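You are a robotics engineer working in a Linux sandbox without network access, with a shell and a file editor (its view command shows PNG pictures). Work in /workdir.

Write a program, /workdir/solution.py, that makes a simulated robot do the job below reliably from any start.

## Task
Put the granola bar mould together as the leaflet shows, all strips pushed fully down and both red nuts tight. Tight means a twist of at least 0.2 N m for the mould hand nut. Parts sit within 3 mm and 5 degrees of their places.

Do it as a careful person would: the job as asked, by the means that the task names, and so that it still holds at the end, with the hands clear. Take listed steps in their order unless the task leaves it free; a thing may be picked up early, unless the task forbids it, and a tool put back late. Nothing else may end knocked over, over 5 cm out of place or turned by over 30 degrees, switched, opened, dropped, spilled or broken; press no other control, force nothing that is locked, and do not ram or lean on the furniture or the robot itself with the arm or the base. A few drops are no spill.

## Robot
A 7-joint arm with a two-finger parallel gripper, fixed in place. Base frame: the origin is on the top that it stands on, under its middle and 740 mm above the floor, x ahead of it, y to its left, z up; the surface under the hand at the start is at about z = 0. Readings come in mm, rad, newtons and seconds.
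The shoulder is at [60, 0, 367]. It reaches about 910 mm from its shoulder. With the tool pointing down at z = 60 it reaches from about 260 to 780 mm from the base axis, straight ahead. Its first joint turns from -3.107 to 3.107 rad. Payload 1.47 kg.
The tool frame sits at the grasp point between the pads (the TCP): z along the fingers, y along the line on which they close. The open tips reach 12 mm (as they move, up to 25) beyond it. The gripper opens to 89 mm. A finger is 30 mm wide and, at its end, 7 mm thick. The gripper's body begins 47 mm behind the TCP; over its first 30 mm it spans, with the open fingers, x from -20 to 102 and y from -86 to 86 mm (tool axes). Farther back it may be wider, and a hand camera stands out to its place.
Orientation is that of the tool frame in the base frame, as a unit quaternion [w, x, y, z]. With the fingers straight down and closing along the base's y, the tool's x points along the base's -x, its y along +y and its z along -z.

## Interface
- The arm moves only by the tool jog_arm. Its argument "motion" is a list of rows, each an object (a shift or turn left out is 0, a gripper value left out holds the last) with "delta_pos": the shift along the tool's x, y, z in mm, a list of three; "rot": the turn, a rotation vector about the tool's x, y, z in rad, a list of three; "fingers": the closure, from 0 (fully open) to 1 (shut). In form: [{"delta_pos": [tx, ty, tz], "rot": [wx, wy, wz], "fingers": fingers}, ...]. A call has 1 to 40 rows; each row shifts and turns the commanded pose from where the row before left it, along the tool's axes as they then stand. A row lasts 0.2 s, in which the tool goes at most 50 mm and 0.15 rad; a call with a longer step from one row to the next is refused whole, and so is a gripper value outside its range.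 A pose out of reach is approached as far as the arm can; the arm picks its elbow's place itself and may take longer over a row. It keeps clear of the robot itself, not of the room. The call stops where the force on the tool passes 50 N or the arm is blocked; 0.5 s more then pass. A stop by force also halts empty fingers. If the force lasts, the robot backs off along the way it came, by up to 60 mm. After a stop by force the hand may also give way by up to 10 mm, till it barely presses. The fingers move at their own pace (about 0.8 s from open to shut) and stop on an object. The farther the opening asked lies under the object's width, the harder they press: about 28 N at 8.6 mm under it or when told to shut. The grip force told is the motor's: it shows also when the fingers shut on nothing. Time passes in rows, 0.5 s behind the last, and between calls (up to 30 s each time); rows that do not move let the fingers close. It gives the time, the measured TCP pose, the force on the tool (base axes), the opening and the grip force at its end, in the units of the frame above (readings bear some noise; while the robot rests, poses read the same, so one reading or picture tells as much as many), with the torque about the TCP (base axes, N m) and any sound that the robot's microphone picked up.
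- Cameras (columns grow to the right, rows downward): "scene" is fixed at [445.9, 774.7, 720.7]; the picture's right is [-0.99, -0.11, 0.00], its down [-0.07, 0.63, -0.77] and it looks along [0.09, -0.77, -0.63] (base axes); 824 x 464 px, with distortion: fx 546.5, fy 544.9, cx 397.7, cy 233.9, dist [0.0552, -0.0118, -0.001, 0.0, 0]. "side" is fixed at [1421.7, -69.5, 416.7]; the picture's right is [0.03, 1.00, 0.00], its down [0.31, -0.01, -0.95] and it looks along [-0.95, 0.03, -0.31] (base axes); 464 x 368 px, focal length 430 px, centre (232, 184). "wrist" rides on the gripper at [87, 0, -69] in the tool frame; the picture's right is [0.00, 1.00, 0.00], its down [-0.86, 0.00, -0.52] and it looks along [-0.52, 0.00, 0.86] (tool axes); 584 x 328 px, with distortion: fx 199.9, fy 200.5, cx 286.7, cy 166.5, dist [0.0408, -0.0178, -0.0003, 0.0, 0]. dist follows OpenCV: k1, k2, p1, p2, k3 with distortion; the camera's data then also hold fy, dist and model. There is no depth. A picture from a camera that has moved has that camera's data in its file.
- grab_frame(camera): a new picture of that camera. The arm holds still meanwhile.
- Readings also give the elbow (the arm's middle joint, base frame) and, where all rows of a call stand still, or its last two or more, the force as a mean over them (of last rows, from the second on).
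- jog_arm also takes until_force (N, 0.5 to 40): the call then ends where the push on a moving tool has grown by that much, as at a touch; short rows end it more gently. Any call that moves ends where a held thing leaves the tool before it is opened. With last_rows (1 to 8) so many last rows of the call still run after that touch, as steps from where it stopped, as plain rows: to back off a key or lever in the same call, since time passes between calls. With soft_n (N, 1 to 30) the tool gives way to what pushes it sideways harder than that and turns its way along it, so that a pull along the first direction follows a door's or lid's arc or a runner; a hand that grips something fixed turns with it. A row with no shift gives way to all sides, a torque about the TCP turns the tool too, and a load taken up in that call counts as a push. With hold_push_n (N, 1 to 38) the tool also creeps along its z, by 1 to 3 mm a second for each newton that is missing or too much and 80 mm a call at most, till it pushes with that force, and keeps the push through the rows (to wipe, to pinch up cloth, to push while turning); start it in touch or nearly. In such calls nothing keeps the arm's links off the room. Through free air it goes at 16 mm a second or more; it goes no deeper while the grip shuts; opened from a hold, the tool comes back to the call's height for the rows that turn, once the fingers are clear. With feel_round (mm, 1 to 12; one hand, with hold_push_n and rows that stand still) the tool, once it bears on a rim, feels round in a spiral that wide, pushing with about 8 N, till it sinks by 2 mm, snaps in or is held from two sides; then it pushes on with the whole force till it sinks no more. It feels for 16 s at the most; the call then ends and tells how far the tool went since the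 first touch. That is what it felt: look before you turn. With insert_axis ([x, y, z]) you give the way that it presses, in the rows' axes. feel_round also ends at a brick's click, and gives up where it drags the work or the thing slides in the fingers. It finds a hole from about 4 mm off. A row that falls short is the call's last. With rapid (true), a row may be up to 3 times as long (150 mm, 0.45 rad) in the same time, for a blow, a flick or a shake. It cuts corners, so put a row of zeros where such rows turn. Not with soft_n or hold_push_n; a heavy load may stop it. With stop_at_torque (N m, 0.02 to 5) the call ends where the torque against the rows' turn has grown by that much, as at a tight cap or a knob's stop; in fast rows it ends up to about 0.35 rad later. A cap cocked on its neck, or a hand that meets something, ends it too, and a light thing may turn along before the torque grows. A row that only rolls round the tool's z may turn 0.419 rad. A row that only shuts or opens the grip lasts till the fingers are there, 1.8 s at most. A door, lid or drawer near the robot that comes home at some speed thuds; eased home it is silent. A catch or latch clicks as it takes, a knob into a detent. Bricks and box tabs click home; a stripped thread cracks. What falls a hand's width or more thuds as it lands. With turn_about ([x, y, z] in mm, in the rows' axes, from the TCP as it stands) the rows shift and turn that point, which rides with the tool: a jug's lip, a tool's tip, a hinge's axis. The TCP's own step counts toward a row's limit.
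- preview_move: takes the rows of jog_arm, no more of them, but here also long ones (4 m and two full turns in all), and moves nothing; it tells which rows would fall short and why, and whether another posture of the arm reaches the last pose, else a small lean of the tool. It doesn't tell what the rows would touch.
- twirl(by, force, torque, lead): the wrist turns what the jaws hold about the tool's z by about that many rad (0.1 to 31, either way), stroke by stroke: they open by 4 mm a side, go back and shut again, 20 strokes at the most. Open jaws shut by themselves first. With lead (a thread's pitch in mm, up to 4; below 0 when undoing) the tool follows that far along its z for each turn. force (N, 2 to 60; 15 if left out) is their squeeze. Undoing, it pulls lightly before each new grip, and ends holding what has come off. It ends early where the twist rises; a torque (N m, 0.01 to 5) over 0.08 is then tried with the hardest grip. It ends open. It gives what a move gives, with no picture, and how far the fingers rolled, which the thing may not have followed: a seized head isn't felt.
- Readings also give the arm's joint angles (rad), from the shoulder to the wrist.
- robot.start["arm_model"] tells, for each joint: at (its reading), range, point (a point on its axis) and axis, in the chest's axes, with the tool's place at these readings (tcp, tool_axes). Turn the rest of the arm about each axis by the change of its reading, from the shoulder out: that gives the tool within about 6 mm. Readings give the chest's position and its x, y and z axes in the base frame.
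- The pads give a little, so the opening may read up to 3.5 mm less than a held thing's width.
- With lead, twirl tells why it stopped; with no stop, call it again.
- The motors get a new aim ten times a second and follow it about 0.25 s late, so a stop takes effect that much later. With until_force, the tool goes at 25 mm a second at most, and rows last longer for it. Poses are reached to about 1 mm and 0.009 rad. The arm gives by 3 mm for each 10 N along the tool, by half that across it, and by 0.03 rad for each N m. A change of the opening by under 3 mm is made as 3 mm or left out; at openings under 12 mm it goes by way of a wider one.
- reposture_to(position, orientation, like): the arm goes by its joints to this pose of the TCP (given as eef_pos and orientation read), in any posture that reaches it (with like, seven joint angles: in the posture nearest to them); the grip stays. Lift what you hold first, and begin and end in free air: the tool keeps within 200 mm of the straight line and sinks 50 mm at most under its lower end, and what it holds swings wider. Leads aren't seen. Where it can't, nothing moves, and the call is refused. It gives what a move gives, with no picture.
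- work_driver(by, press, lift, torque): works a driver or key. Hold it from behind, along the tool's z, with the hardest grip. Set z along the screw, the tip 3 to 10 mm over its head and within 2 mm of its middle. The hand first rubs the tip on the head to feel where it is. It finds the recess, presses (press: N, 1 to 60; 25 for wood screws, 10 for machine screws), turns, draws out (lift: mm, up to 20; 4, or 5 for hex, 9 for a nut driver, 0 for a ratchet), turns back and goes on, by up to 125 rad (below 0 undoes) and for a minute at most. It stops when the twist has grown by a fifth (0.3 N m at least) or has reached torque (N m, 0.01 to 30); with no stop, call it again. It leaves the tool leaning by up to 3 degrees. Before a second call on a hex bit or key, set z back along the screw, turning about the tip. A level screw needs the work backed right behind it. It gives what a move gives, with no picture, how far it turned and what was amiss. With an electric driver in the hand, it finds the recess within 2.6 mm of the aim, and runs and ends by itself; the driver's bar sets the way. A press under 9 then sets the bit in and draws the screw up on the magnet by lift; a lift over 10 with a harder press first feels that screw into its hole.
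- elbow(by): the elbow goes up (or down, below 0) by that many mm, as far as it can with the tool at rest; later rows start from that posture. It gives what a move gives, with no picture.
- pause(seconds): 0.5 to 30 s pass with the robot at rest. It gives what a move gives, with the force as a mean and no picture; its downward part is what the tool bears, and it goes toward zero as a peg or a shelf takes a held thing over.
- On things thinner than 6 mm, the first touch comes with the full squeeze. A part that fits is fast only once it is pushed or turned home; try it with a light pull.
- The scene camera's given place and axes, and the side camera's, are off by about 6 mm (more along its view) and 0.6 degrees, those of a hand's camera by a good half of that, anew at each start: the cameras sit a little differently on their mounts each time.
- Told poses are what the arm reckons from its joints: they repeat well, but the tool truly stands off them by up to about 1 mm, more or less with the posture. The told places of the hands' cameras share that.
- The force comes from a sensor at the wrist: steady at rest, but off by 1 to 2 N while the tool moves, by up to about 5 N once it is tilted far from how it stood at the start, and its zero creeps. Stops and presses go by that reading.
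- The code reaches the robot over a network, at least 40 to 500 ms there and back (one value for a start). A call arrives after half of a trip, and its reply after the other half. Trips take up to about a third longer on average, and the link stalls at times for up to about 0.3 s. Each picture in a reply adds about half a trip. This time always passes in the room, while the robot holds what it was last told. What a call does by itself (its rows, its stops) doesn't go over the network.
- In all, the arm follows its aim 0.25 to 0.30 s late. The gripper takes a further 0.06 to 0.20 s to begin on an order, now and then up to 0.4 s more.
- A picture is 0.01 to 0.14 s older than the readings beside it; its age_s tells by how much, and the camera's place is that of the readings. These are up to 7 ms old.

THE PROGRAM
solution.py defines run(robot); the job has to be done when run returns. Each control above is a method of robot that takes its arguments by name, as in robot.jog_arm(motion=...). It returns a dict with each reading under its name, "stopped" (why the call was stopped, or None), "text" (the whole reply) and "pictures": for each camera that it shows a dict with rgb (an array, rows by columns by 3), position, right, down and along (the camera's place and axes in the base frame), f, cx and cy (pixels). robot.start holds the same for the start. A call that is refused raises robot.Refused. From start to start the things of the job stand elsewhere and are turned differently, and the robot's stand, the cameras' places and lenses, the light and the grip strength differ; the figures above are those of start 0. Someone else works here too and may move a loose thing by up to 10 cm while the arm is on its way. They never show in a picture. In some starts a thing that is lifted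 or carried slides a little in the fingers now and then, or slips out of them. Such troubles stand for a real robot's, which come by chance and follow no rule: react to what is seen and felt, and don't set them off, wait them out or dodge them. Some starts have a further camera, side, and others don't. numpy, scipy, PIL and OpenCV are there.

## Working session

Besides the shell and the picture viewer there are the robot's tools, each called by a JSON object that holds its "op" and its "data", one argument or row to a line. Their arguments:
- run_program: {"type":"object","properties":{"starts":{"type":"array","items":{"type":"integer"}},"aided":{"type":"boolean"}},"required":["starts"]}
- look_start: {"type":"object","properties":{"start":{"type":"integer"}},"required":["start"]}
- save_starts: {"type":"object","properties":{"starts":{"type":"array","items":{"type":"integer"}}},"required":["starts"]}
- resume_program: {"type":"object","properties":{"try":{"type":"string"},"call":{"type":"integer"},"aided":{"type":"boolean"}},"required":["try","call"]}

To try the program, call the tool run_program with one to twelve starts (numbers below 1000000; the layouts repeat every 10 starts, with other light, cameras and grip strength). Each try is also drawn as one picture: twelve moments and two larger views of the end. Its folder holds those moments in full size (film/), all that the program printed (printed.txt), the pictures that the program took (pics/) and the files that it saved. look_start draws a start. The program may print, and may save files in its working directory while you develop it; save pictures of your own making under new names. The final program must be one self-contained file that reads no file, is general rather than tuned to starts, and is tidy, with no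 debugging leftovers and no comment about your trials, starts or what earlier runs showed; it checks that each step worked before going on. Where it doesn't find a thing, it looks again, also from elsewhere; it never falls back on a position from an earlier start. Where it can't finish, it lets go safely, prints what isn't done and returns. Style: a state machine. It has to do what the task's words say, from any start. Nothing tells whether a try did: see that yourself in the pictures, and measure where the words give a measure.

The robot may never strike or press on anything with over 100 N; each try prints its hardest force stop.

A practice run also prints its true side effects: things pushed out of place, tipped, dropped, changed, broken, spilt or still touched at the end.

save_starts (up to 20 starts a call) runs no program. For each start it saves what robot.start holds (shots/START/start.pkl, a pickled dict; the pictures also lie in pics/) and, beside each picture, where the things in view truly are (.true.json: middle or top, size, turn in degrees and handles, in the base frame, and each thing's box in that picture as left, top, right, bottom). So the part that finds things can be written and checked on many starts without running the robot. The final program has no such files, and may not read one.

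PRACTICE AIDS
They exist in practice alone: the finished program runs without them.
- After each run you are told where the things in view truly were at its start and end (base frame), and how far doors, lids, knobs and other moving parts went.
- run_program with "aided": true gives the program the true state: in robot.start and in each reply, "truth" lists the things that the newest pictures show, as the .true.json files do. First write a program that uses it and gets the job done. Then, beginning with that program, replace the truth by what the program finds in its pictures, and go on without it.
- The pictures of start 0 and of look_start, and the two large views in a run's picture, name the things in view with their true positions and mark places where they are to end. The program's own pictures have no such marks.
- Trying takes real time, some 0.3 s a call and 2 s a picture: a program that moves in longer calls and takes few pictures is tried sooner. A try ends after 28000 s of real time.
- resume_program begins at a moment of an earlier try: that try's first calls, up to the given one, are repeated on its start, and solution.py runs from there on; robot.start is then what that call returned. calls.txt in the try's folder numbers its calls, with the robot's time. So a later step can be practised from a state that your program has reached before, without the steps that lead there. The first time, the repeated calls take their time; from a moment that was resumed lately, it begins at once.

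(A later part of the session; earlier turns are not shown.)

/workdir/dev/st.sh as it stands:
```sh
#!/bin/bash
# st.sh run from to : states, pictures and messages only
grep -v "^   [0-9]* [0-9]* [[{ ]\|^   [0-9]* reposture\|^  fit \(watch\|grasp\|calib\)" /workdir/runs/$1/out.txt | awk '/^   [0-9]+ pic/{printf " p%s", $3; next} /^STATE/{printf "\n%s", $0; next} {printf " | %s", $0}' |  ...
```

{"op": "run_program", "data": {
  "starts": [40,44,46,47],
  "aided": true
}}

```text
start 40: the program ran to its end; ended at 874 s after 514 calls; force stops 1, the hardest at 56 N; side effects: none; picture: runs/033_start40/film.png
truly, at the start (base frame, mm): end wall middle [779.0, -174.0, 19.0], turned 132.0 degrees; bar divider middle [756.0, -195.0, 19.0], turned 132.0 degrees; end wall middle [733.0, -216.0, 19.0], turned 132.0 degrees; bar divider middle [710.0, -236.0, 19.0], turned 132.0 degrees; bar divider middle [687.0, -257.0, 19.0], turned 132.0 degrees; bar divider middle [664.0, -278.0, 19.0], turned 132.0 degrees; long rail middle [641.0, -299.0, 22.0], turned 132.0 degrees; long rail middle [618.0, -319.0, 22.0], turned 132.0 degrees; long rail middle [595.0, -340.0, 22.0], turned 132.0 degrees; pressing plate middle [307.0, 192.0, 21.0], turned 140.0 degrees; clamp bar middle [225.0, 117.0, 20.0], turned 140.0 degrees; mould hand nut middle [404.0, 239.0, 14.0], turned 140.0 degrees; mould hand nut middle [335.0, 296.0, 14.0], turned 140.0 degrees; bar mould fittings tray middle [283.0, 186.0, 8.0], turned 140.0 degrees
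truly, at the end (base frame, mm): end wall middle [504.0, 23.0, 4.0], turned 135.0 degrees; bar divider middle [757.0, -195.0, 19.0], turned 132.0 degrees; end wall middle [733.0, -216.0, 19.0], turned 132.0 degrees; bar divider middle [710.0, -236.0, 19.0], turned 132.0 degrees; bar divider middle [687.0, -257.0, 19.0], turned 132.0 degrees; bar divider middle [664.0, -278.0, 19.0], turned 132.0 degrees; long rail middle [498.0, -39.0, 34.0], turned 135.0 degrees; long rail middle [462.0, -74.0, 34.0], turned 135.0 degrees; long rail middle [426.0, -110.0, 34.0], turned 135.0 degrees; pressing plate middle [307.0, 192.0, 21.0], turned 140.0 degrees; clamp bar middle [225.0, 117.0, 20.0], turned 140.0 degrees; mould hand nut middle [404.0, 239.0, 14.0], turned 140.0 degrees; mould hand nut middle [335.0, 296.0, 14.0], turned 140.0 degrees; bar mould slab middle [463.0, -74.0, 53.0], turned 135.0 degrees; bar mould parts tray middle [687.0, -257.0, 7.0], turned 132.0 degrees; bar mould leaflet middle [283.0, -246.0, 133.0], turned 137.0 degrees
FORCED DROP long rail [ 640.2 -297.9  121.8]
long rail: slipped out of the fingers in CARRY
FORCED DROP end wall [ 736.8 -145.4  179.9]
end wall: slipped out of the fingers in CARRY
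STAND_CLEAR: the arm fell short of its aim (out of reach)
SEEK: the arm fell short of its aim (out of reach)
STAND_CLEAR: the end wall has not come upright
RETRIEVE: the fingers did not shut on the end wall
ERECT: the arm fell short of its aim (out of reach)
SEEK: the arm fell short of its aim (out of reach)
RETRIEVE: the fingers find no room beside the end wall
RETRIEVE: the fingers find no room beside the end wall
RETRIEVE: the fingers find no room beside the end wall
not done: end wall, end wall, divider, divider, divider, divider, pressing plate, clamp bar, nut, nut

start 44: the program ran to its end; ended at 1978 s after 1152 calls; force stops 1, the hardest at 74 N; side effects: none; picture: runs/033_start44/film.png
truly, at the start (base frame, mm): end wall middle [779.0, -160.0, 19.0], turned 137.0 degrees; bar divider middle [758.0, -183.0, 19.0], turned 137.0 degrees; end wall middle [736.0, -205.0, 19.0], turned 137.0 degrees; bar divider middle [715.0, -228.0, 19.0], turned 137.0 degrees; bar divider middle [694.0, -250.0, 19.0], turned 137.0 degrees; bar divider middle [673.0, -273.0, 19.0], turned 137.0 degrees; long rail middle [651.0, -296.0, 22.0], turned 137.0 degrees; long rail middle [630.0, -318.0, 22.0], turned 137.0 degrees; long rail middle [609.0, -341.0, 22.0], turned 137.0 degrees; pressing plate middle [303.0, 154.0, 21.0], turned 137.0 degrees; clamp bar middle [216.0, 85.0, 20.0], turned 137.0 degrees; mould hand nut middle [403.0, 195.0, 14.0], turned 137.0 degrees; mould hand nut middle [337.0, 257.0, 14.0], turned 137.0 degrees; bar mould slab middle [463.0, -74.0, 53.0], turned 135.0 degrees; bar mould fittings tray middle [278.0, 150.0, 8.0], turned 137.0 degrees
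truly, at the end (base frame, mm): end wall middle [568.0, -60.0, 49.0], turned -129.0 degrees; bar divider middle [490.0, 3.0, 49.0], turned -129.0 degrees; end wall middle [437.0, 46.0, 49.0], turned -129.0 degrees; bar divider middle [554.0, -24.0, 3.0], turned -39.0 degrees; bar divider middle [541.0, 23.0, 38.0], turned 107.0 degrees; bar divider middle [685.0, -189.0, 14.0], turned 135.0 degrees; long rail middle [490.0, -10.0, 34.0], turned 141.0 degrees; long rail middle [530.0, 26.0, 20.0], turned 141.0 degrees; long rail middle [438.0, -38.0, 25.0], turned 128.0 degrees; pressing plate middle [303.0, 154.0, 21.0], turned 137.0 degrees; clamp bar middle [216.0, 85.0, 20.0], turned 137.0 degrees; mould hand nut middle [403.0, 195.0, 14.0], turned 137.0 degrees; mould hand nut middle [337.0, 257.0, 14.0], turned 137.0 degrees; bar mould slab middle [452.0, -58.0, 53.0], turned 141.0 degrees; bar mould fittings tray middle [278.0, 150.0, 8.0], turned 137.0 degrees; bar mould leaflet middle [303.0, -283.0, 133.0], turned 133.0 degrees
end wall: slipped out of the fingers in CARRY
FORCED DROP divider [ 656.7 -254.6  150.3]
divider: slipped out of the fingers in CARRY
GRASP: the fingers did not shut on the divider
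STAND_CLEAR: the arm fell short of its aim (stopped in row 3: the force on the tool passed its limit at 74 N (the readings are from after the stop); the commanded pose is now the measured one)
RETRIEVE: the arm fell short of its aim (out of reach)
INSPECT: the arm fell short of its aim (out of reach)
INSPECT: the divider is no longer where it was seen
RETRIEVE: the fingers find no room beside the divider
INSPECT: the slab is not clearly in view
INSPECT: the pictures of the divider do not agree
INSPECT: the pictures of the divider do not agree
INSPECT: the divider is no longer where it was seen
not done: divider, divider, pressing plate, clamp bar, nut, nut

start 46: the program ran to its end; ended at 538 s after 304 calls; force stops 0; side effects: none; picture: runs/033_start46/film.png
truly, at the start (base frame, mm): end wall middle [783.0, -182.0, 19.0], turned 129.0 degrees; bar divider middle [758.0, -202.0, 19.0], turned 129.0 degrees; end wall middle [734.0, -221.0, 19.0], turned 129.0 degrees; bar divider middle [710.0, -241.0, 19.0], turned 129.0 degrees; bar divider middle [686.0, -260.0, 19.0], turned 129.0 degrees; bar divider middle [662.0, -280.0, 19.0], turned 129.0 degrees; long rail middle [638.0, -299.0, 22.0], turned 129.0 degrees; long rail middle [614.0, -319.0, 22.0], turned 129.0 degrees; long rail middle [590.0, -338.0, 22.0], turned 129.0 degrees; pressing plate middle [297.0, 158.0, 21.0], turned 141.0 degrees; clamp bar middle [217.0, 82.0, 20.0], turned 141.0 degrees; mould hand nut middle [394.0, 207.0, 14.0], turned 141.0 degrees; mould hand nut middle [324.0, 263.0, 14.0], turned 141.0 degrees; bar mould fittings tray middle [273.0, 152.0, 8.0], turned 141.0 degrees; bar mould slab middle [463.0, -74.0, 53.0], turned 135.0 degrees
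truly, at the end (base frame, mm): end wall middle [823.0, -114.0, 4.0], turned 103.0 degrees; bar divider middle [759.0, -195.0, 19.0], turned 131.0 degrees; end wall middle [405.0, -15.0, 37.0], turned -135.0 degrees; bar divider middle [712.0, -235.0, 19.0], turned 131.0 degrees; bar divider middle [689.0, -255.0, 19.0], turned 131.0 degrees; bar divider middle [665.0, -276.0, 19.0], turned 131.0 degrees; long rail middle [501.0, -38.0, 34.0], turned -45.0 degrees; long rail middle [464.0, -74.0, 34.0], turned 135.0 degrees; long rail middle [427.0, -111.0, 34.0], turned 135.0 degrees; pressing plate middle [297.0, 158.0, 21.0], turned 141.0 degrees; clamp bar middle [217.0, 82.0, 20.0], turned 141.0 degrees; mould hand nut middle [394.0, 207.0, 14.0], turned 141.0 degrees; mould hand nut middle [324.0, 263.0, 14.0], turned 141.0 degrees; bar mould parts tray middle [689.0, -255.0, 7.0], turned 131.0 degrees; bar mould slab middle [463.0, -74.0, 53.0], turned 135.0 degrees
INSPECT: the arm fell short of its aim (out of reach)
SEEK: the arm fell short of its aim (out of reach)
SEEK: the arm fell short of its aim (out of reach)
SEEK: the arm fell short of its aim (out of reach)
SEEK: the arm fell short of its aim (out of reach)
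INSPECT: the arm fell short of its aim (out of reach)
SEEK: the arm fell short of its aim (out of reach)
SEEK: the arm fell short of its aim (out of reach)
SEEK: the arm fell short of its aim (out of reach)
SEEK: the arm fell short of its aim (out of reach)
INSPECT: the arm fell short of its aim (out of reach)
SEEK: the arm fell short of its aim (out of reach)
not done: end wall, divider, divider, divider, divider, pressing plate, clamp bar, nut, nut
FINISH: the arm fell short of its aim (out of reach)

start 47: the program ran to its end; ended at 848 s after 480 calls; force stops 0; side effects: mould end7 on the floor; picture: runs/033_start47/film.png
truly, at the start (base frame, mm): end wall middle [774.0, -162.0, 19.0], turned 135.0 degrees; bar divider middle [752.0, -184.0, 19.0], turned 135.0 degrees; end wall middle [730.0, -206.0, 19.0], turned 135.0 degrees; bar divider middle [708.0, -228.0, 19.0], turned 135.0 degrees; bar divider middle [686.0, -250.0, 19.0], turned 135.0 degrees; bar divider middle [664.0, -272.0, 19.0], turned 135.0 degrees; long rail middle [642.0, -294.0, 22.0], turned 135.0 degrees; long rail middle [621.0, -316.0, 22.0], turned 135.0 degrees; long rail middle [599.0, -338.0, 22.0], turned 135.0 degrees; pressing plate middle [279.0, 180.0, 21.0], turned 140.0 degrees; clamp bar middle [197.0, 105.0, 20.0], turned 140.0 degrees; mould hand nut middle [376.0, 226.0, 14.0], turned 140.0 degrees; mould hand nut middle [307.0, 284.0, 14.0], turned 140.0 degrees; bar mould leaflet middle [267.0, -240.0, 133.0], turned 133.0 degrees; bar mould slab middle [463.0, -74.0, 53.0], turned 135.0 degrees; bar mould parts tray middle [686.0, -250.0, 7.0], turned 135.0 degrees
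truly, at the end (base frame, mm): end wall middle [404.0, -15.0, 37.0], turned -135.0 degrees; bar divider middle [751.0, -185.0, 19.0], turned 135.0 degrees; end wall middle [1006.0, 89.0, -736.0], turned -106.0 degrees; bar divider middle [708.0, -229.0, 19.0], turned 135.0 degrees; bar divider middle [686.0, -251.0, 19.0], turned 135.0 degrees; bar divider middle [664.0, -273.0, 19.0], turned 135.0 degrees; long rail middle [464.0, -74.0, 34.0], turned 135.0 degrees; long rail middle [501.0, -38.0, 34.0], turned 135.0 degrees; long rail middle [427.0, -111.0, 34.0], turned 135.0 degrees; pressing plate middle [279.0, 180.0, 21.0], turned 140.0 degrees; clamp bar middle [197.0, 105.0, 20.0], turned 140.0 degrees; mould hand nut middle [376.0, 226.0, 14.0], turned 140.0 degrees; mould hand nut middle [307.0, 284.0, 14.0], turned 140.0 degrees; bar mould fittings tray middle [254.0, 174.0, 8.0], turned 140.0 degrees
PLAN {2: 121.18116470236143, 3: 129.92314523223033, 8: 33.800344736860715}
FORCED DROP long rail [ 621.3 -316.4  180.4]
long rail: slipped out of the fingers in CARRY
SEAT: the long rail does not go into its seat
STAND_CLEAR: the long rail has not come upright
long rail: slipped out of the fingers in ERECT
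FORCED DROP end wall [ 710.8 -187.   180.4]
end wall: slipped out of the fingers in CARRY
SEEK: no loose end wall is in view
SEEK: no loose end wall is in view
SEEK: no loose end wall is in view
SEEK: no loose end wall is in view
not done: end wall, divider, divider, divider, divider, pressing plate, clamp bar, nut, nut
```

```bash
cd /workdir; dev/st.sh 033_start40 | cut -c1-200 | sed -n '34,60p'; grep -B14 -m1 "STAND_CLEAR: the arm fell" runs/033_start40/out.txt | cut -c1-135
```

```text
34: INSPECT end wall call 192 [508.45 42.91 12.9 -44.88] p33 p34 p35 p36 p37 | box [504.93 41.86 4.72] [-46.1 0.05 4.45 0.58] [0.08, 0.09, 0.07, 0.05]
35: RETRIEVE end wall call 204 
36: ERECT end wall call 212 p38 | dips [(8.559179687500013), (77.7166015625)]
37: STAND_CLEAR end wall call 223 | STAND_CLEAR: the arm fell short of its aim (out of reach)
38: SEEK end wall call 226 | SEEK: the arm fell short of its aim (out of reach)
39: SEEK end wall call 227 p39
40: INSPECT end wall call 232 [512.41 51.74 12.9 142.59] p40 p41 p42 p43 p44 | box [512.41 52.1 5.62] [-37.99 1.88 -19.84 0.53] [0.08, 0.09, 0.07, 0.06]
41: RETRIEVE end wall call 246 
42: ERECT end wall call 253 p45 | dips [(39.52539062499998), (2.196289062499993)]
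43: STAND_CLEAR end wall call 264 | STAND_CLEAR: the end wall has not come upright
44: SEEK end wall call 271 p46
45: INSPECT end wall call 276 [493.49 43.21 12.9 144.46] p47 p48 p49 p50 p51 | box [493.23 43.17 6.81] [-36.04 0.95 -14.75 0.5 ] [0.07, 0.09, 0.07, 0.06]
46: RETRIEVE end wall call 287 | RETRIEVE: the fingers did not shut on the end wall
47: INSPECT end wall call 300 [493.23 43.17 21.81 -36.04] p52 p53 p54 p55 p56 | box [492.9 43.67 6.83] [-36.08 2.09 -13.77 0.38] [0.09, 0.1, 0.08, 0.06]
48: RETRIEVE end wall call 318 
49: LAY_FLAT end wall call 345 
50: INSPECT end wall call 352 [508.23 42.92 12.9 -44.88] p57 p58 p59 p60 p61 | box [507.26 43.62 4.67] [-43.48 1.15 -15.92 0.63] [0.08, 0.1, 0.07, 0.06]
51: RETRIEVE end wall call 369 
52: ERECT end wall call 377 p62 | dips [(1.4999023437499943), (17.85927734374998)] | ERECT: the arm fell short of its aim (out of reach)
53: SEEK end wall call 385 | SEEK: the arm fell short of its aim (out of reach)
54: SEEK end wall call 386 p63
55: INSPECT end wall call 390 [504.58 24.84 12.9 135. ] p64 p65 p66 p67 p68 | box [503.96 23.95 5.71] [-44.77 0.17 -16.53 0.34] [0.09, 0.1, 0.07, 0.06]
56: RETRIEVE end wall call 407 | RETRIEVE: the fingers find no room beside the end wall
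57: INSPECT end wall call 433 [503.96 23.95 20.71 -44.77] p69 p70 p71 p72 p73 | box [503.82 24.24 5.75] [-44.94 1.53 -13.59 0.41] [0.08, 0.09, 0.07, 0.06]
58: RETRIEVE end wall call 448 | RETRIEVE: the fingers find no room beside the end wall
59: INSPECT end wall call 474 [503.82 24.24 20.75 -44.94] p74 p75 p76 p77 p78 | box [503.74 23.89 6. ] [-44.79 -0.22 10.45 0.49] [0.07, 0.09, 0.07, 0.06]
60: RETRIEVE end wall call 486 | RETRIEVE: the fingers find no room beside the end wall
   214 2  [513.0, 32.9, 99.5] F [-0.1, -0.5, -0.6] Tz 0.0 w 29.9 t 380.4 J [ 18  23 -13 132  11  27  43]  
   215 6  [515.1, 49.5, 98.4] F [-0.1, -0.1, 0.6] Tz 0.0 w 29.9 t 382.3 J [ 32  47 -19  94  -6  76  61]  
   216 6  [496.0, 30.8, 52.3] F [-0.4, 0.0, 0.6] Tz 0.03 w 29.9 t 384.2 J [ 31  49 -19 100  -6  68  62]  
   217 16 {'until_force': 3} [497.0, 31.3, 34.9] F [0.5, 0.8, 0.9] Tz -0.08 w 29.9 t 387.9 J [ 30  52 -19  98  -6  67  62] stopped in r
   218 1  [496.5, 30.9, 35.8] F [0.0, 0.1, 0.1] Tz 0.01 w 29.9 t 388.8 J [ 30  51 -19  98  -6  67  62]  
   219 1  [496.4, 30.8, 35.6] F [-0.3, 0.2, 0.4] Tz 0.03 w 36.1 t 390.4 J [ 30  51 -19  99  -6  67  62]  
   220 6  [491.2, 25.3, 36.0] F [-0.2, 0.2, 0.6] Tz 0.03 w 36.1 t 392.4 J [ 30  50 -19 100  -6  66  62]  
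   221 1  [491.4, 25.5, 35.9] F [0.0, 0.1, 0.7] Tz 0.03 w 30.4 t 393.6 J [ 30  50 -19 100  -6  66  62]  
   222 4  [491.6, 26.1, 34.4] F [1.6, 2.0, 3.0] Tz 0.06 w 30.4 t 395.1 J [ 30  51 -19 100  -6  65  62]  
   223 6  [512.5, 47.6, 71.2] F [-0.6, -0.4, 0.4] Tz 0.02 w 30.4 t 397.0 J [ 31  49 -19  94  -6  73  62]  
STATE STAND_CLEAR end wall call 223 
   224 1  [512.4, 47.3, 71.1] F [-0.5, -0.1, 0.2] Tz 0.03 w 30.4 t 397.9 J [ 31  49 -19  94  -6  73  62]  
   225 7  [482.6, 17.7, 88.4] F [-0.2, -0.4, -0.4] Tz 0.01 w 30.4 t 400.0 J [ 15  20 -11 138  10  22  40]  
   226 3  [486.5, 18.4, 68.1] F [-2.1, 0.5, 14.7] Tz -0.04 w 30.4 t 401.3 J [ 15  24 -10 137  12  19  39]  
STAND_CLEAR: the arm fell short of its aim (out of reach)
```

```bash
cd /workdir; grep -B24 -m1 "STAND_CLEAR: the arm fell" runs/033_start44/out.txt | cut -c1-135; grep -B6 -m2 "the arm fell" runs/033_start46/out.txt | cut -c1-135
```

```text
   903 3  [570.5, -9.9, 240.0] F [0.3, -0.6, 0.3] Tz 0.01 w 42.0 t 1622.1 J [ 15  14 -17 115   5  52  44]  
   904 7  [569.8, -10.2, 62.3] F [0.4, -0.7, 0.0] Tz 0.01 w 42.0 t 1624.3 J [ 13  36 -13 118  16  28  37]  
   905 27 {'until_force': 4} [569.7, -9.7, 24.0] F [-0.1, -0.9, 1.2] Tz 0.02 w 42.0 t 1630.6 J [ 11  41 -11 116  17  24  36] stopped in
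   906 1  [570.1, -10.7, 25.0] F [0.3, -0.6, 0.1] Tz 0.0 w 42.0 t 1631.5 J [ 11  41 -11 116  17  24  36]  
   907 1  [570.3, -10.4, 25.1] F [0.5, -0.5, 0.0] Tz 0.01 w 30.0 t 1633.3 J [ 11  41 -11 116  17  24  36]  
   908 5  [570.1, -10.4, 32.0] F [0.2, -0.8, -0.3] Tz 0.0 w 30.0 t 1635.0 J [ 11  40 -11 117  17  25  36]  
   909 2  [569.8, -10.0, 47.1] F [0.1, -0.7, -0.2] Tz 0.0 w 30.0 t 1636.3 J [ 12  38 -12 117  16  27  37]  
STATE ERECT divider call 909 
   910 pic 139
  dips [np.float64(174.8884765625), np.float64(9.159765625000013)]
   911 2  [568.6, -10.1, 99.0] F [0.3, -1.0, -0.5] Tz -0.01 w 30.0 t 1637.7 J [ 14  30 -15 119  14  32  39]  
   912 29  [563.4, 1.5, 97.9] F [1.4, -1.8, -0.1] Tz -0.22 w 30.0 t 1644.2 J [  -1   53   15   81  -32   86 -109]  
   913 6  [544.0, -17.4, 53.1] F [1.3, -1.4, 0.1] Tz -0.19 w 30.0 t 1646.1 J [  -2   54   14   87  -34   79 -107]  
   914 16 {'until_force': 3} [545.4, -16.5, 33.6] F [1.6, -1.1, 0.2] Tz -0.24 w 30.0 t 1650.1 J [  -2   57   14   85  -34   78 -107] st
   915 1  [544.2, -17.5, 35.0] F [1.6, -0.8, -0.2] Tz -0.23 w 30.0 t 1651.1 J [  -2   56   14   86  -34   77 -107]  
   916 1  [544.2, -17.5, 34.8] F [1.3, -1.4, -0.5] Tz -0.18 w 36.0 t 1652.2 J [  -2   56   14   86  -34   77 -107]  
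   917 6  [538.7, -22.4, 37.0] F [1.5, -1.5, 0.0] Tz -0.21 w 36.0 t 1654.1 J [  -3   55   14   88  -35   77 -106]  
   918 1  [538.7, -22.3, 36.9] F [1.5, -1.6, -0.1] Tz -0.22 w 27.1 t 1655.2 J [  -3   55   14   88  -35   77 -106]  
   919 5  [536.2, -25.3, 33.5] F [1.3, -1.8, 0.1] Tz -0.22 w 27.1 t 1657.0 J [  -3   55   13   89  -35   76 -106]  
   920 5  [558.1, -2.4, 72.4] F [1.5, -1.4, -0.1] Tz -0.22 w 27.1 t 1658.7 J [  -1   54   14   82  -33   83 -108]  
STATE STAND_CLEAR divider call 920 
   921 1  [558.0, -2.5, 72.3] F [1.5, -1.5, -0.3] Tz -0.21 w 21.1 t 1659.8 J [  -1   54   14   82  -33   83 -108]  
   922 7  [530.2, -31.1, 89.6] F [0.7, -0.5, 0.1] Tz 0.01 w 21.1 t 1661.9 J [ -30   28   25  127  -25   29 -121]  
   923 3  [530.2, -31.5, 68.9] F [0.6, -0.8, 1.4] Tz 0.01 w 21.1 t 1663.0 J [ -29   32   23  127  -27   26 -119] stopped in row 3: the 
STAND_CLEAR: the arm fell short of its aim (stopped in row 3: the force on the tool passed its limit at 74 N (the readings are from aft
   266 13  [653.7, -188.1, 339.5] F [0.0, 1.3, -0.2] Tz -0.06 w 88.8 t 489.7 J [-19  15   1 102   1  42  -3]  
   267 pic 41
STATE INSPECT end wall call 267 [ 823.98 -113.44   13.4   104.04]
   268 1  [653.6, -188.0, 339.5] F [0.0, 1.6, -0.2] Tz -0.07 w 88.8 t 491.2 J [-19  15   1 102   1  42  -3]  
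   269 10  [806.6, -77.7, 184.9] F [0.9, 2.1, -0.2] Tz -0.07 w 88.8 t 493.7 J [  2  75 -12  26  -8  74  75]  
   270 4  [806.1, -78.2, 209.2] F [0.8, 2.4, -0.6] Tz -0.07 w 88.8 t 495.0 J [  2  75 -12  21  -8  78  74]  
INSPECT: the arm fell short of its aim (out of reach)
STATE SEEK end wall call 270 
   271 1  [806.1, -78.2, 209.1] F [0.8, 2.2, -0.4] Tz -0.07 w 88.8 t 495.9 J [  2  75 -12  21  -8  78  74]  
   272 3  [804.4, -78.6, 219.8] F [0.6, 2.5, 0.1] Tz -0.06 w 88.8 t 496.8 J [  4  71 -16  28  -5  76  74]  
SEEK: the arm fell short of its aim (out of reach)
```

```bash
cd /workdir; wc -l src/*.py; cat mk.sh; cat src/a_head.py; cat src/d_arm.py
```

```text
   79 src/a_head.py
  297 src/b_vision.py
   73 src/c_parts.py
  153 src/d_arm.py
  699 src/e_job.py
 1301 total
#!/bin/bash
# mk.sh [dev [extra.py]]
cd /workdir; cat src/a_head.py src/b_vision.py src/c_parts.py src/d_arm.py src/e_job.py > solution.py
if [ "$1" = dev ]; then cat dev/wrap.py $2 >> solution.py; fi
python3 -c "import solution"
"""Puts the granola bar mould together: rails, end walls, dividers, plate, clamp bar, nuts.

Lengths are in mm and headings in degrees. A pose is [x, y, z, heading] of a level face's middle.
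The slab's own axes are u (along its grooves) and v (across them).
"""
import itertools
import math
from dataclasses import dataclass
from enum import Enum, auto

import cv2
import numpy as np
from scipy.optimize import least_squares
from scipy.spatial.transform import Rotation


# ---------------------------------------------------------------- geometry

def vec(*values):
    return np.array(values, float)


UP = vec(0, 0, 1)
FLIP = np.diag([1.0, -1.0, -1.0])


def turn(rotvec):
    return Rotation.from_rotvec(rotvec).as_matrix()


def rotvec(matrix):
    return Rotation.from_matrix(matrix).as_rotvec()


def about_z(heading):
    return turn(UP * math.radians(heading))


def wrap(angle, period=360):
    return (angle + period / 2) % period - period / 2


def azimuth(point):
    return math.degrees(math.atan2(point[1], point[0]))


def apart(a, b):
    """Distance in the plane of the table."""
    return math.hypot(a[0] - b[0], a[1] - b[1])


def at_height(point, z):
    return vec(point[0], point[1], z)


def on(pose, u=0.0, v=0.0, w=0.0):
    """The base-frame place of a point given in a pose's own axes."""
    return pose[:3] + about_z(pose[3]) @ vec(u, v, w)


def tilted(heading, pitch, roll):
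    """Axes whose x points along the heading and up by the pitch, rolled about that x."""
    return Rotation.from_euler('ZYX', [heading, -pitch, roll], degrees=True).as_matrix()


def hand_axes(heading, pitch=0.0, roll=0.0):
    """Fingers down, the camera's side towards the heading; pitch leans the tips that way."""
    return tilted(heading, pitch, roll) @ FLIP


def to_polar(place, axes):
    """A hand pose as azimuth, distance, height, heading from the azimuth, pitch and roll."""
    heading, dip, roll = Rotation.from_matrix(axes @ FLIP).as_euler('ZYX', degrees=True)
    return vec(azimuth(place), math.hypot(*place[:2]), place[2], wrap(heading - azimuth(place)), -dip, roll)


def from_polar(bearing, distance, z, heading, pitch, roll):
    return about_z(bearing) @ vec(distance, 0, z), hand_axes(bearing + heading, pitch, roll)


# ---------------------------------------------------------------- arm

TIP = 25            # from the TCP to the ends of nearly shut fingers
FULL_OPENING = 88.8
TRAVEL = 180        # TCP height at which a held part clears the slab's posts
SHOULDER = vec(60, 0, 367)


class Setback(Exception):
    """A step did not work."""


class Dropped(Exception):
    """The part has left the fingers."""


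def lean_for(point):
    """The pitch that brings a far point within reach."""
    return float(np.clip((apart(point, SHOULDER) - 660) / 5, 0, 25))


def outward(heading, point):
    """Of a heading and its reverse, the one that keeps the camera away from the robot."""
    return azimuth(point) + wrap(heading - azimuth(point), 180)


class Arm:
    """Moves to base-frame poses. The rows are relative, so it keeps track of the pose aimed at."""

    def __init__(self, robot):
        self.robot = robot
        self.held_width = None
        self.note(robot.start)
        self.rebase()

    def note(self, reply):
        w, x, y, z = reply['orientation']
        self.reply, self.stopped = reply, reply.get('stopped')
        self.place, self.axes = vec(*reply['eef_pos']), Rotation.from_quat([x, y, z, w]).as_matrix()
        self.width = reply['gripper_width']
        if self.held_width is not None and (self.width < self.held_width - 3 or 'left' in (self.stopped or '')):
            self.held_width = None
            self.rebase()
            raise Dropped()

    def rebase(self):
        self.aim, self.aim_axes = self.place.copy(), self.axes.copy()

    def command(self, name, **arguments):
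        """A call after which the arm aims at where it stands."""
        self.note(getattr(self.robot, name)(**arguments))
        self.rebase()

    def line(self, place, axes, step):
        shift, swing = place - self.aim, rotvec(self.aim_axes.T @ axes)
        count = max(1, math.ceil(max(np.linalg.norm(shift) / step, np.linalg.norm(swing) / 0.14)))
        return [(self.aim + shift * share, self.aim_axes @ turn(swing * share))
                for share in np.linspace(0, 1, count + 1)]

    def arc(self, place, axes):
        """A way round the base, on which the wrist does not wind up."""
        start, end = to_polar(self.aim, self.aim_axes), to_polar(place, axes)
        change = end - start
        length = math.hypot(math.radians(change[0]) * max(start[1], end[1]), *change[1:3])
        swing = abs(change[0] + change[3]) + np.abs(change[4:]).sum()
        count = max(1, math.ceil(max(length / 40, swing / 8)))
        return [from_polar(*pose) for pose in np.linspace(start, end, count + 1)]

    def follow(self, way, settle=0, **options):
        """Runs through a list of poses and tells whether it got to the end without a stop."""
        rows = [{'delta_pos': (axes.T @ (to - place)).tolist(), 'rot': rotvec(axes.T @ to_axes).tolist()}
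                for (place, axes), (to, to_axes) in zip(way, way[1:])] + [{}] * settle
        for first in range(0, len(rows), 40):
            self.note(self.robot.jog_arm(motion=rows[first:first + 40], **options))
            if self.stopped:
                self.rebase()
                return False
        # At rest in free air the reading tells more about the aim than the sum of many rows does.
        (place, axes), trust = way[-1], 0.0
        if settle and np.linalg.norm(self.reply['ft_force']) < 6:
            trust = min(0.7, 0.2 + np.linalg.norm(place - self.aim) / 400
                        + np.linalg.norm(rotvec(self.aim_axes.T @ axes)) / 3)
        self.aim = place + trust * (self.place - place)
        self.aim_axes = turn(trust * rotvec(self.axes @ axes.T)) @ axes
        return True

    def reach(self, way, settle):
        self.follow(way, settle)
        place, axes = way[-1]
        if np.linalg.norm(self.place - place) > 6 or np.linalg.norm(rotvec(self.axes.T @ axes)) > 0.06:
            self.rebase()
            raise Setback(f'the arm fell short of its aim ({self.stopped or "out of reach"})')

    def move(self, place, axes=None, step=40, settle=2):
        self.reach(self.line(place, self.aim_axes if axes is None else axes, step), settle)

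    def rise(self, by, step=12):
        self.move(self.aim + UP * by, step=step, settle=0)

    def descend(self, z, force, step=1.5):
        """Goes straight down and tells whether something was touched before the height z."""
        return not self.follow(self.line(at_height(self.aim, z), self.aim_axes, step), until_force=force)

    def push(self, force, seconds):
        """Presses down, giving way sideways so that chamfers can lead."""
        self.command('jog_arm', motion=[{}] * round(seconds * 5), hold_push_n=force, soft_n=1.5)

    def roll(self, angle, step, lead=0.0, **options):
        """Turns about the tool's axis, following a thread's lead; tells whether that met a stop."""
        count, advance = max(1, math.ceil(abs(angle) / step)), lead * angle / math.tau
        row = {'rot': [0, 0, angle / count], 'delta_pos': [0, 0, advance / count]}
        self.note(self.robot.jog_arm(motion=[row] * count, **options))
        if self.stopped:
            self.rebase()
        else:
            self.aim = self.aim + self.aim_axes[:, 2] * advance
            self.aim_axes = self.aim_axes @ turn(UP * angle)
        return bool(self.stopped)

    def fingers(self, opening):
        self.held_width = None
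        self.note(self.robot.jog_arm(motion=[{'fingers': float(np.clip(1 - opening / FULL_OPENING, 0, 1))}]))

    def reposture(self, place, axes):
        """Goes to a pose by the joints, ending with the elbow up."""
        x, y, z, w = Rotation.from_matrix(axes).as_quat()
        like = [math.radians(azimuth(place)), 0.1, 0, 1.9, 0, 1.1,
                math.radians(wrap(azimuth(place) - azimuth(axes[:, 0])))]
        self.command('reposture_to', position=place.tolist(), orientation=[w, x, y, z], like=like)

    def lift_clear(self, z=TRAVEL):
        if self.aim[2] < z - 5:
            self.move(at_height(self.aim, z), step=30, settle=0)

    def elbow_is_up(self):
        sideways = about_z(azimuth(self.place - SHOULDER))[:, 1]
        return abs((vec(*self.reply['elbow']) - SHOULDER) @ sideways) < 100

    def travel(self, place, axes):
        """Goes up, across and down to a pose, with the elbow up and so clear of the room."""
        self.lift_clear()
        above = at_height(place, max(place[2], TRAVEL))
        try:
            self.reach(self.arc(above, axes), settle=2)
            arrived = self.elbow_is_up()
        except Setback:
            arrived = False
        if not arrived:
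            self.lift_clear(TRAVEL + 100)
            self.reposture(at_height(above, self.aim[2]), axes)
        if np.linalg.norm(self.aim - place) > 2:
            self.move(place, axes)
```

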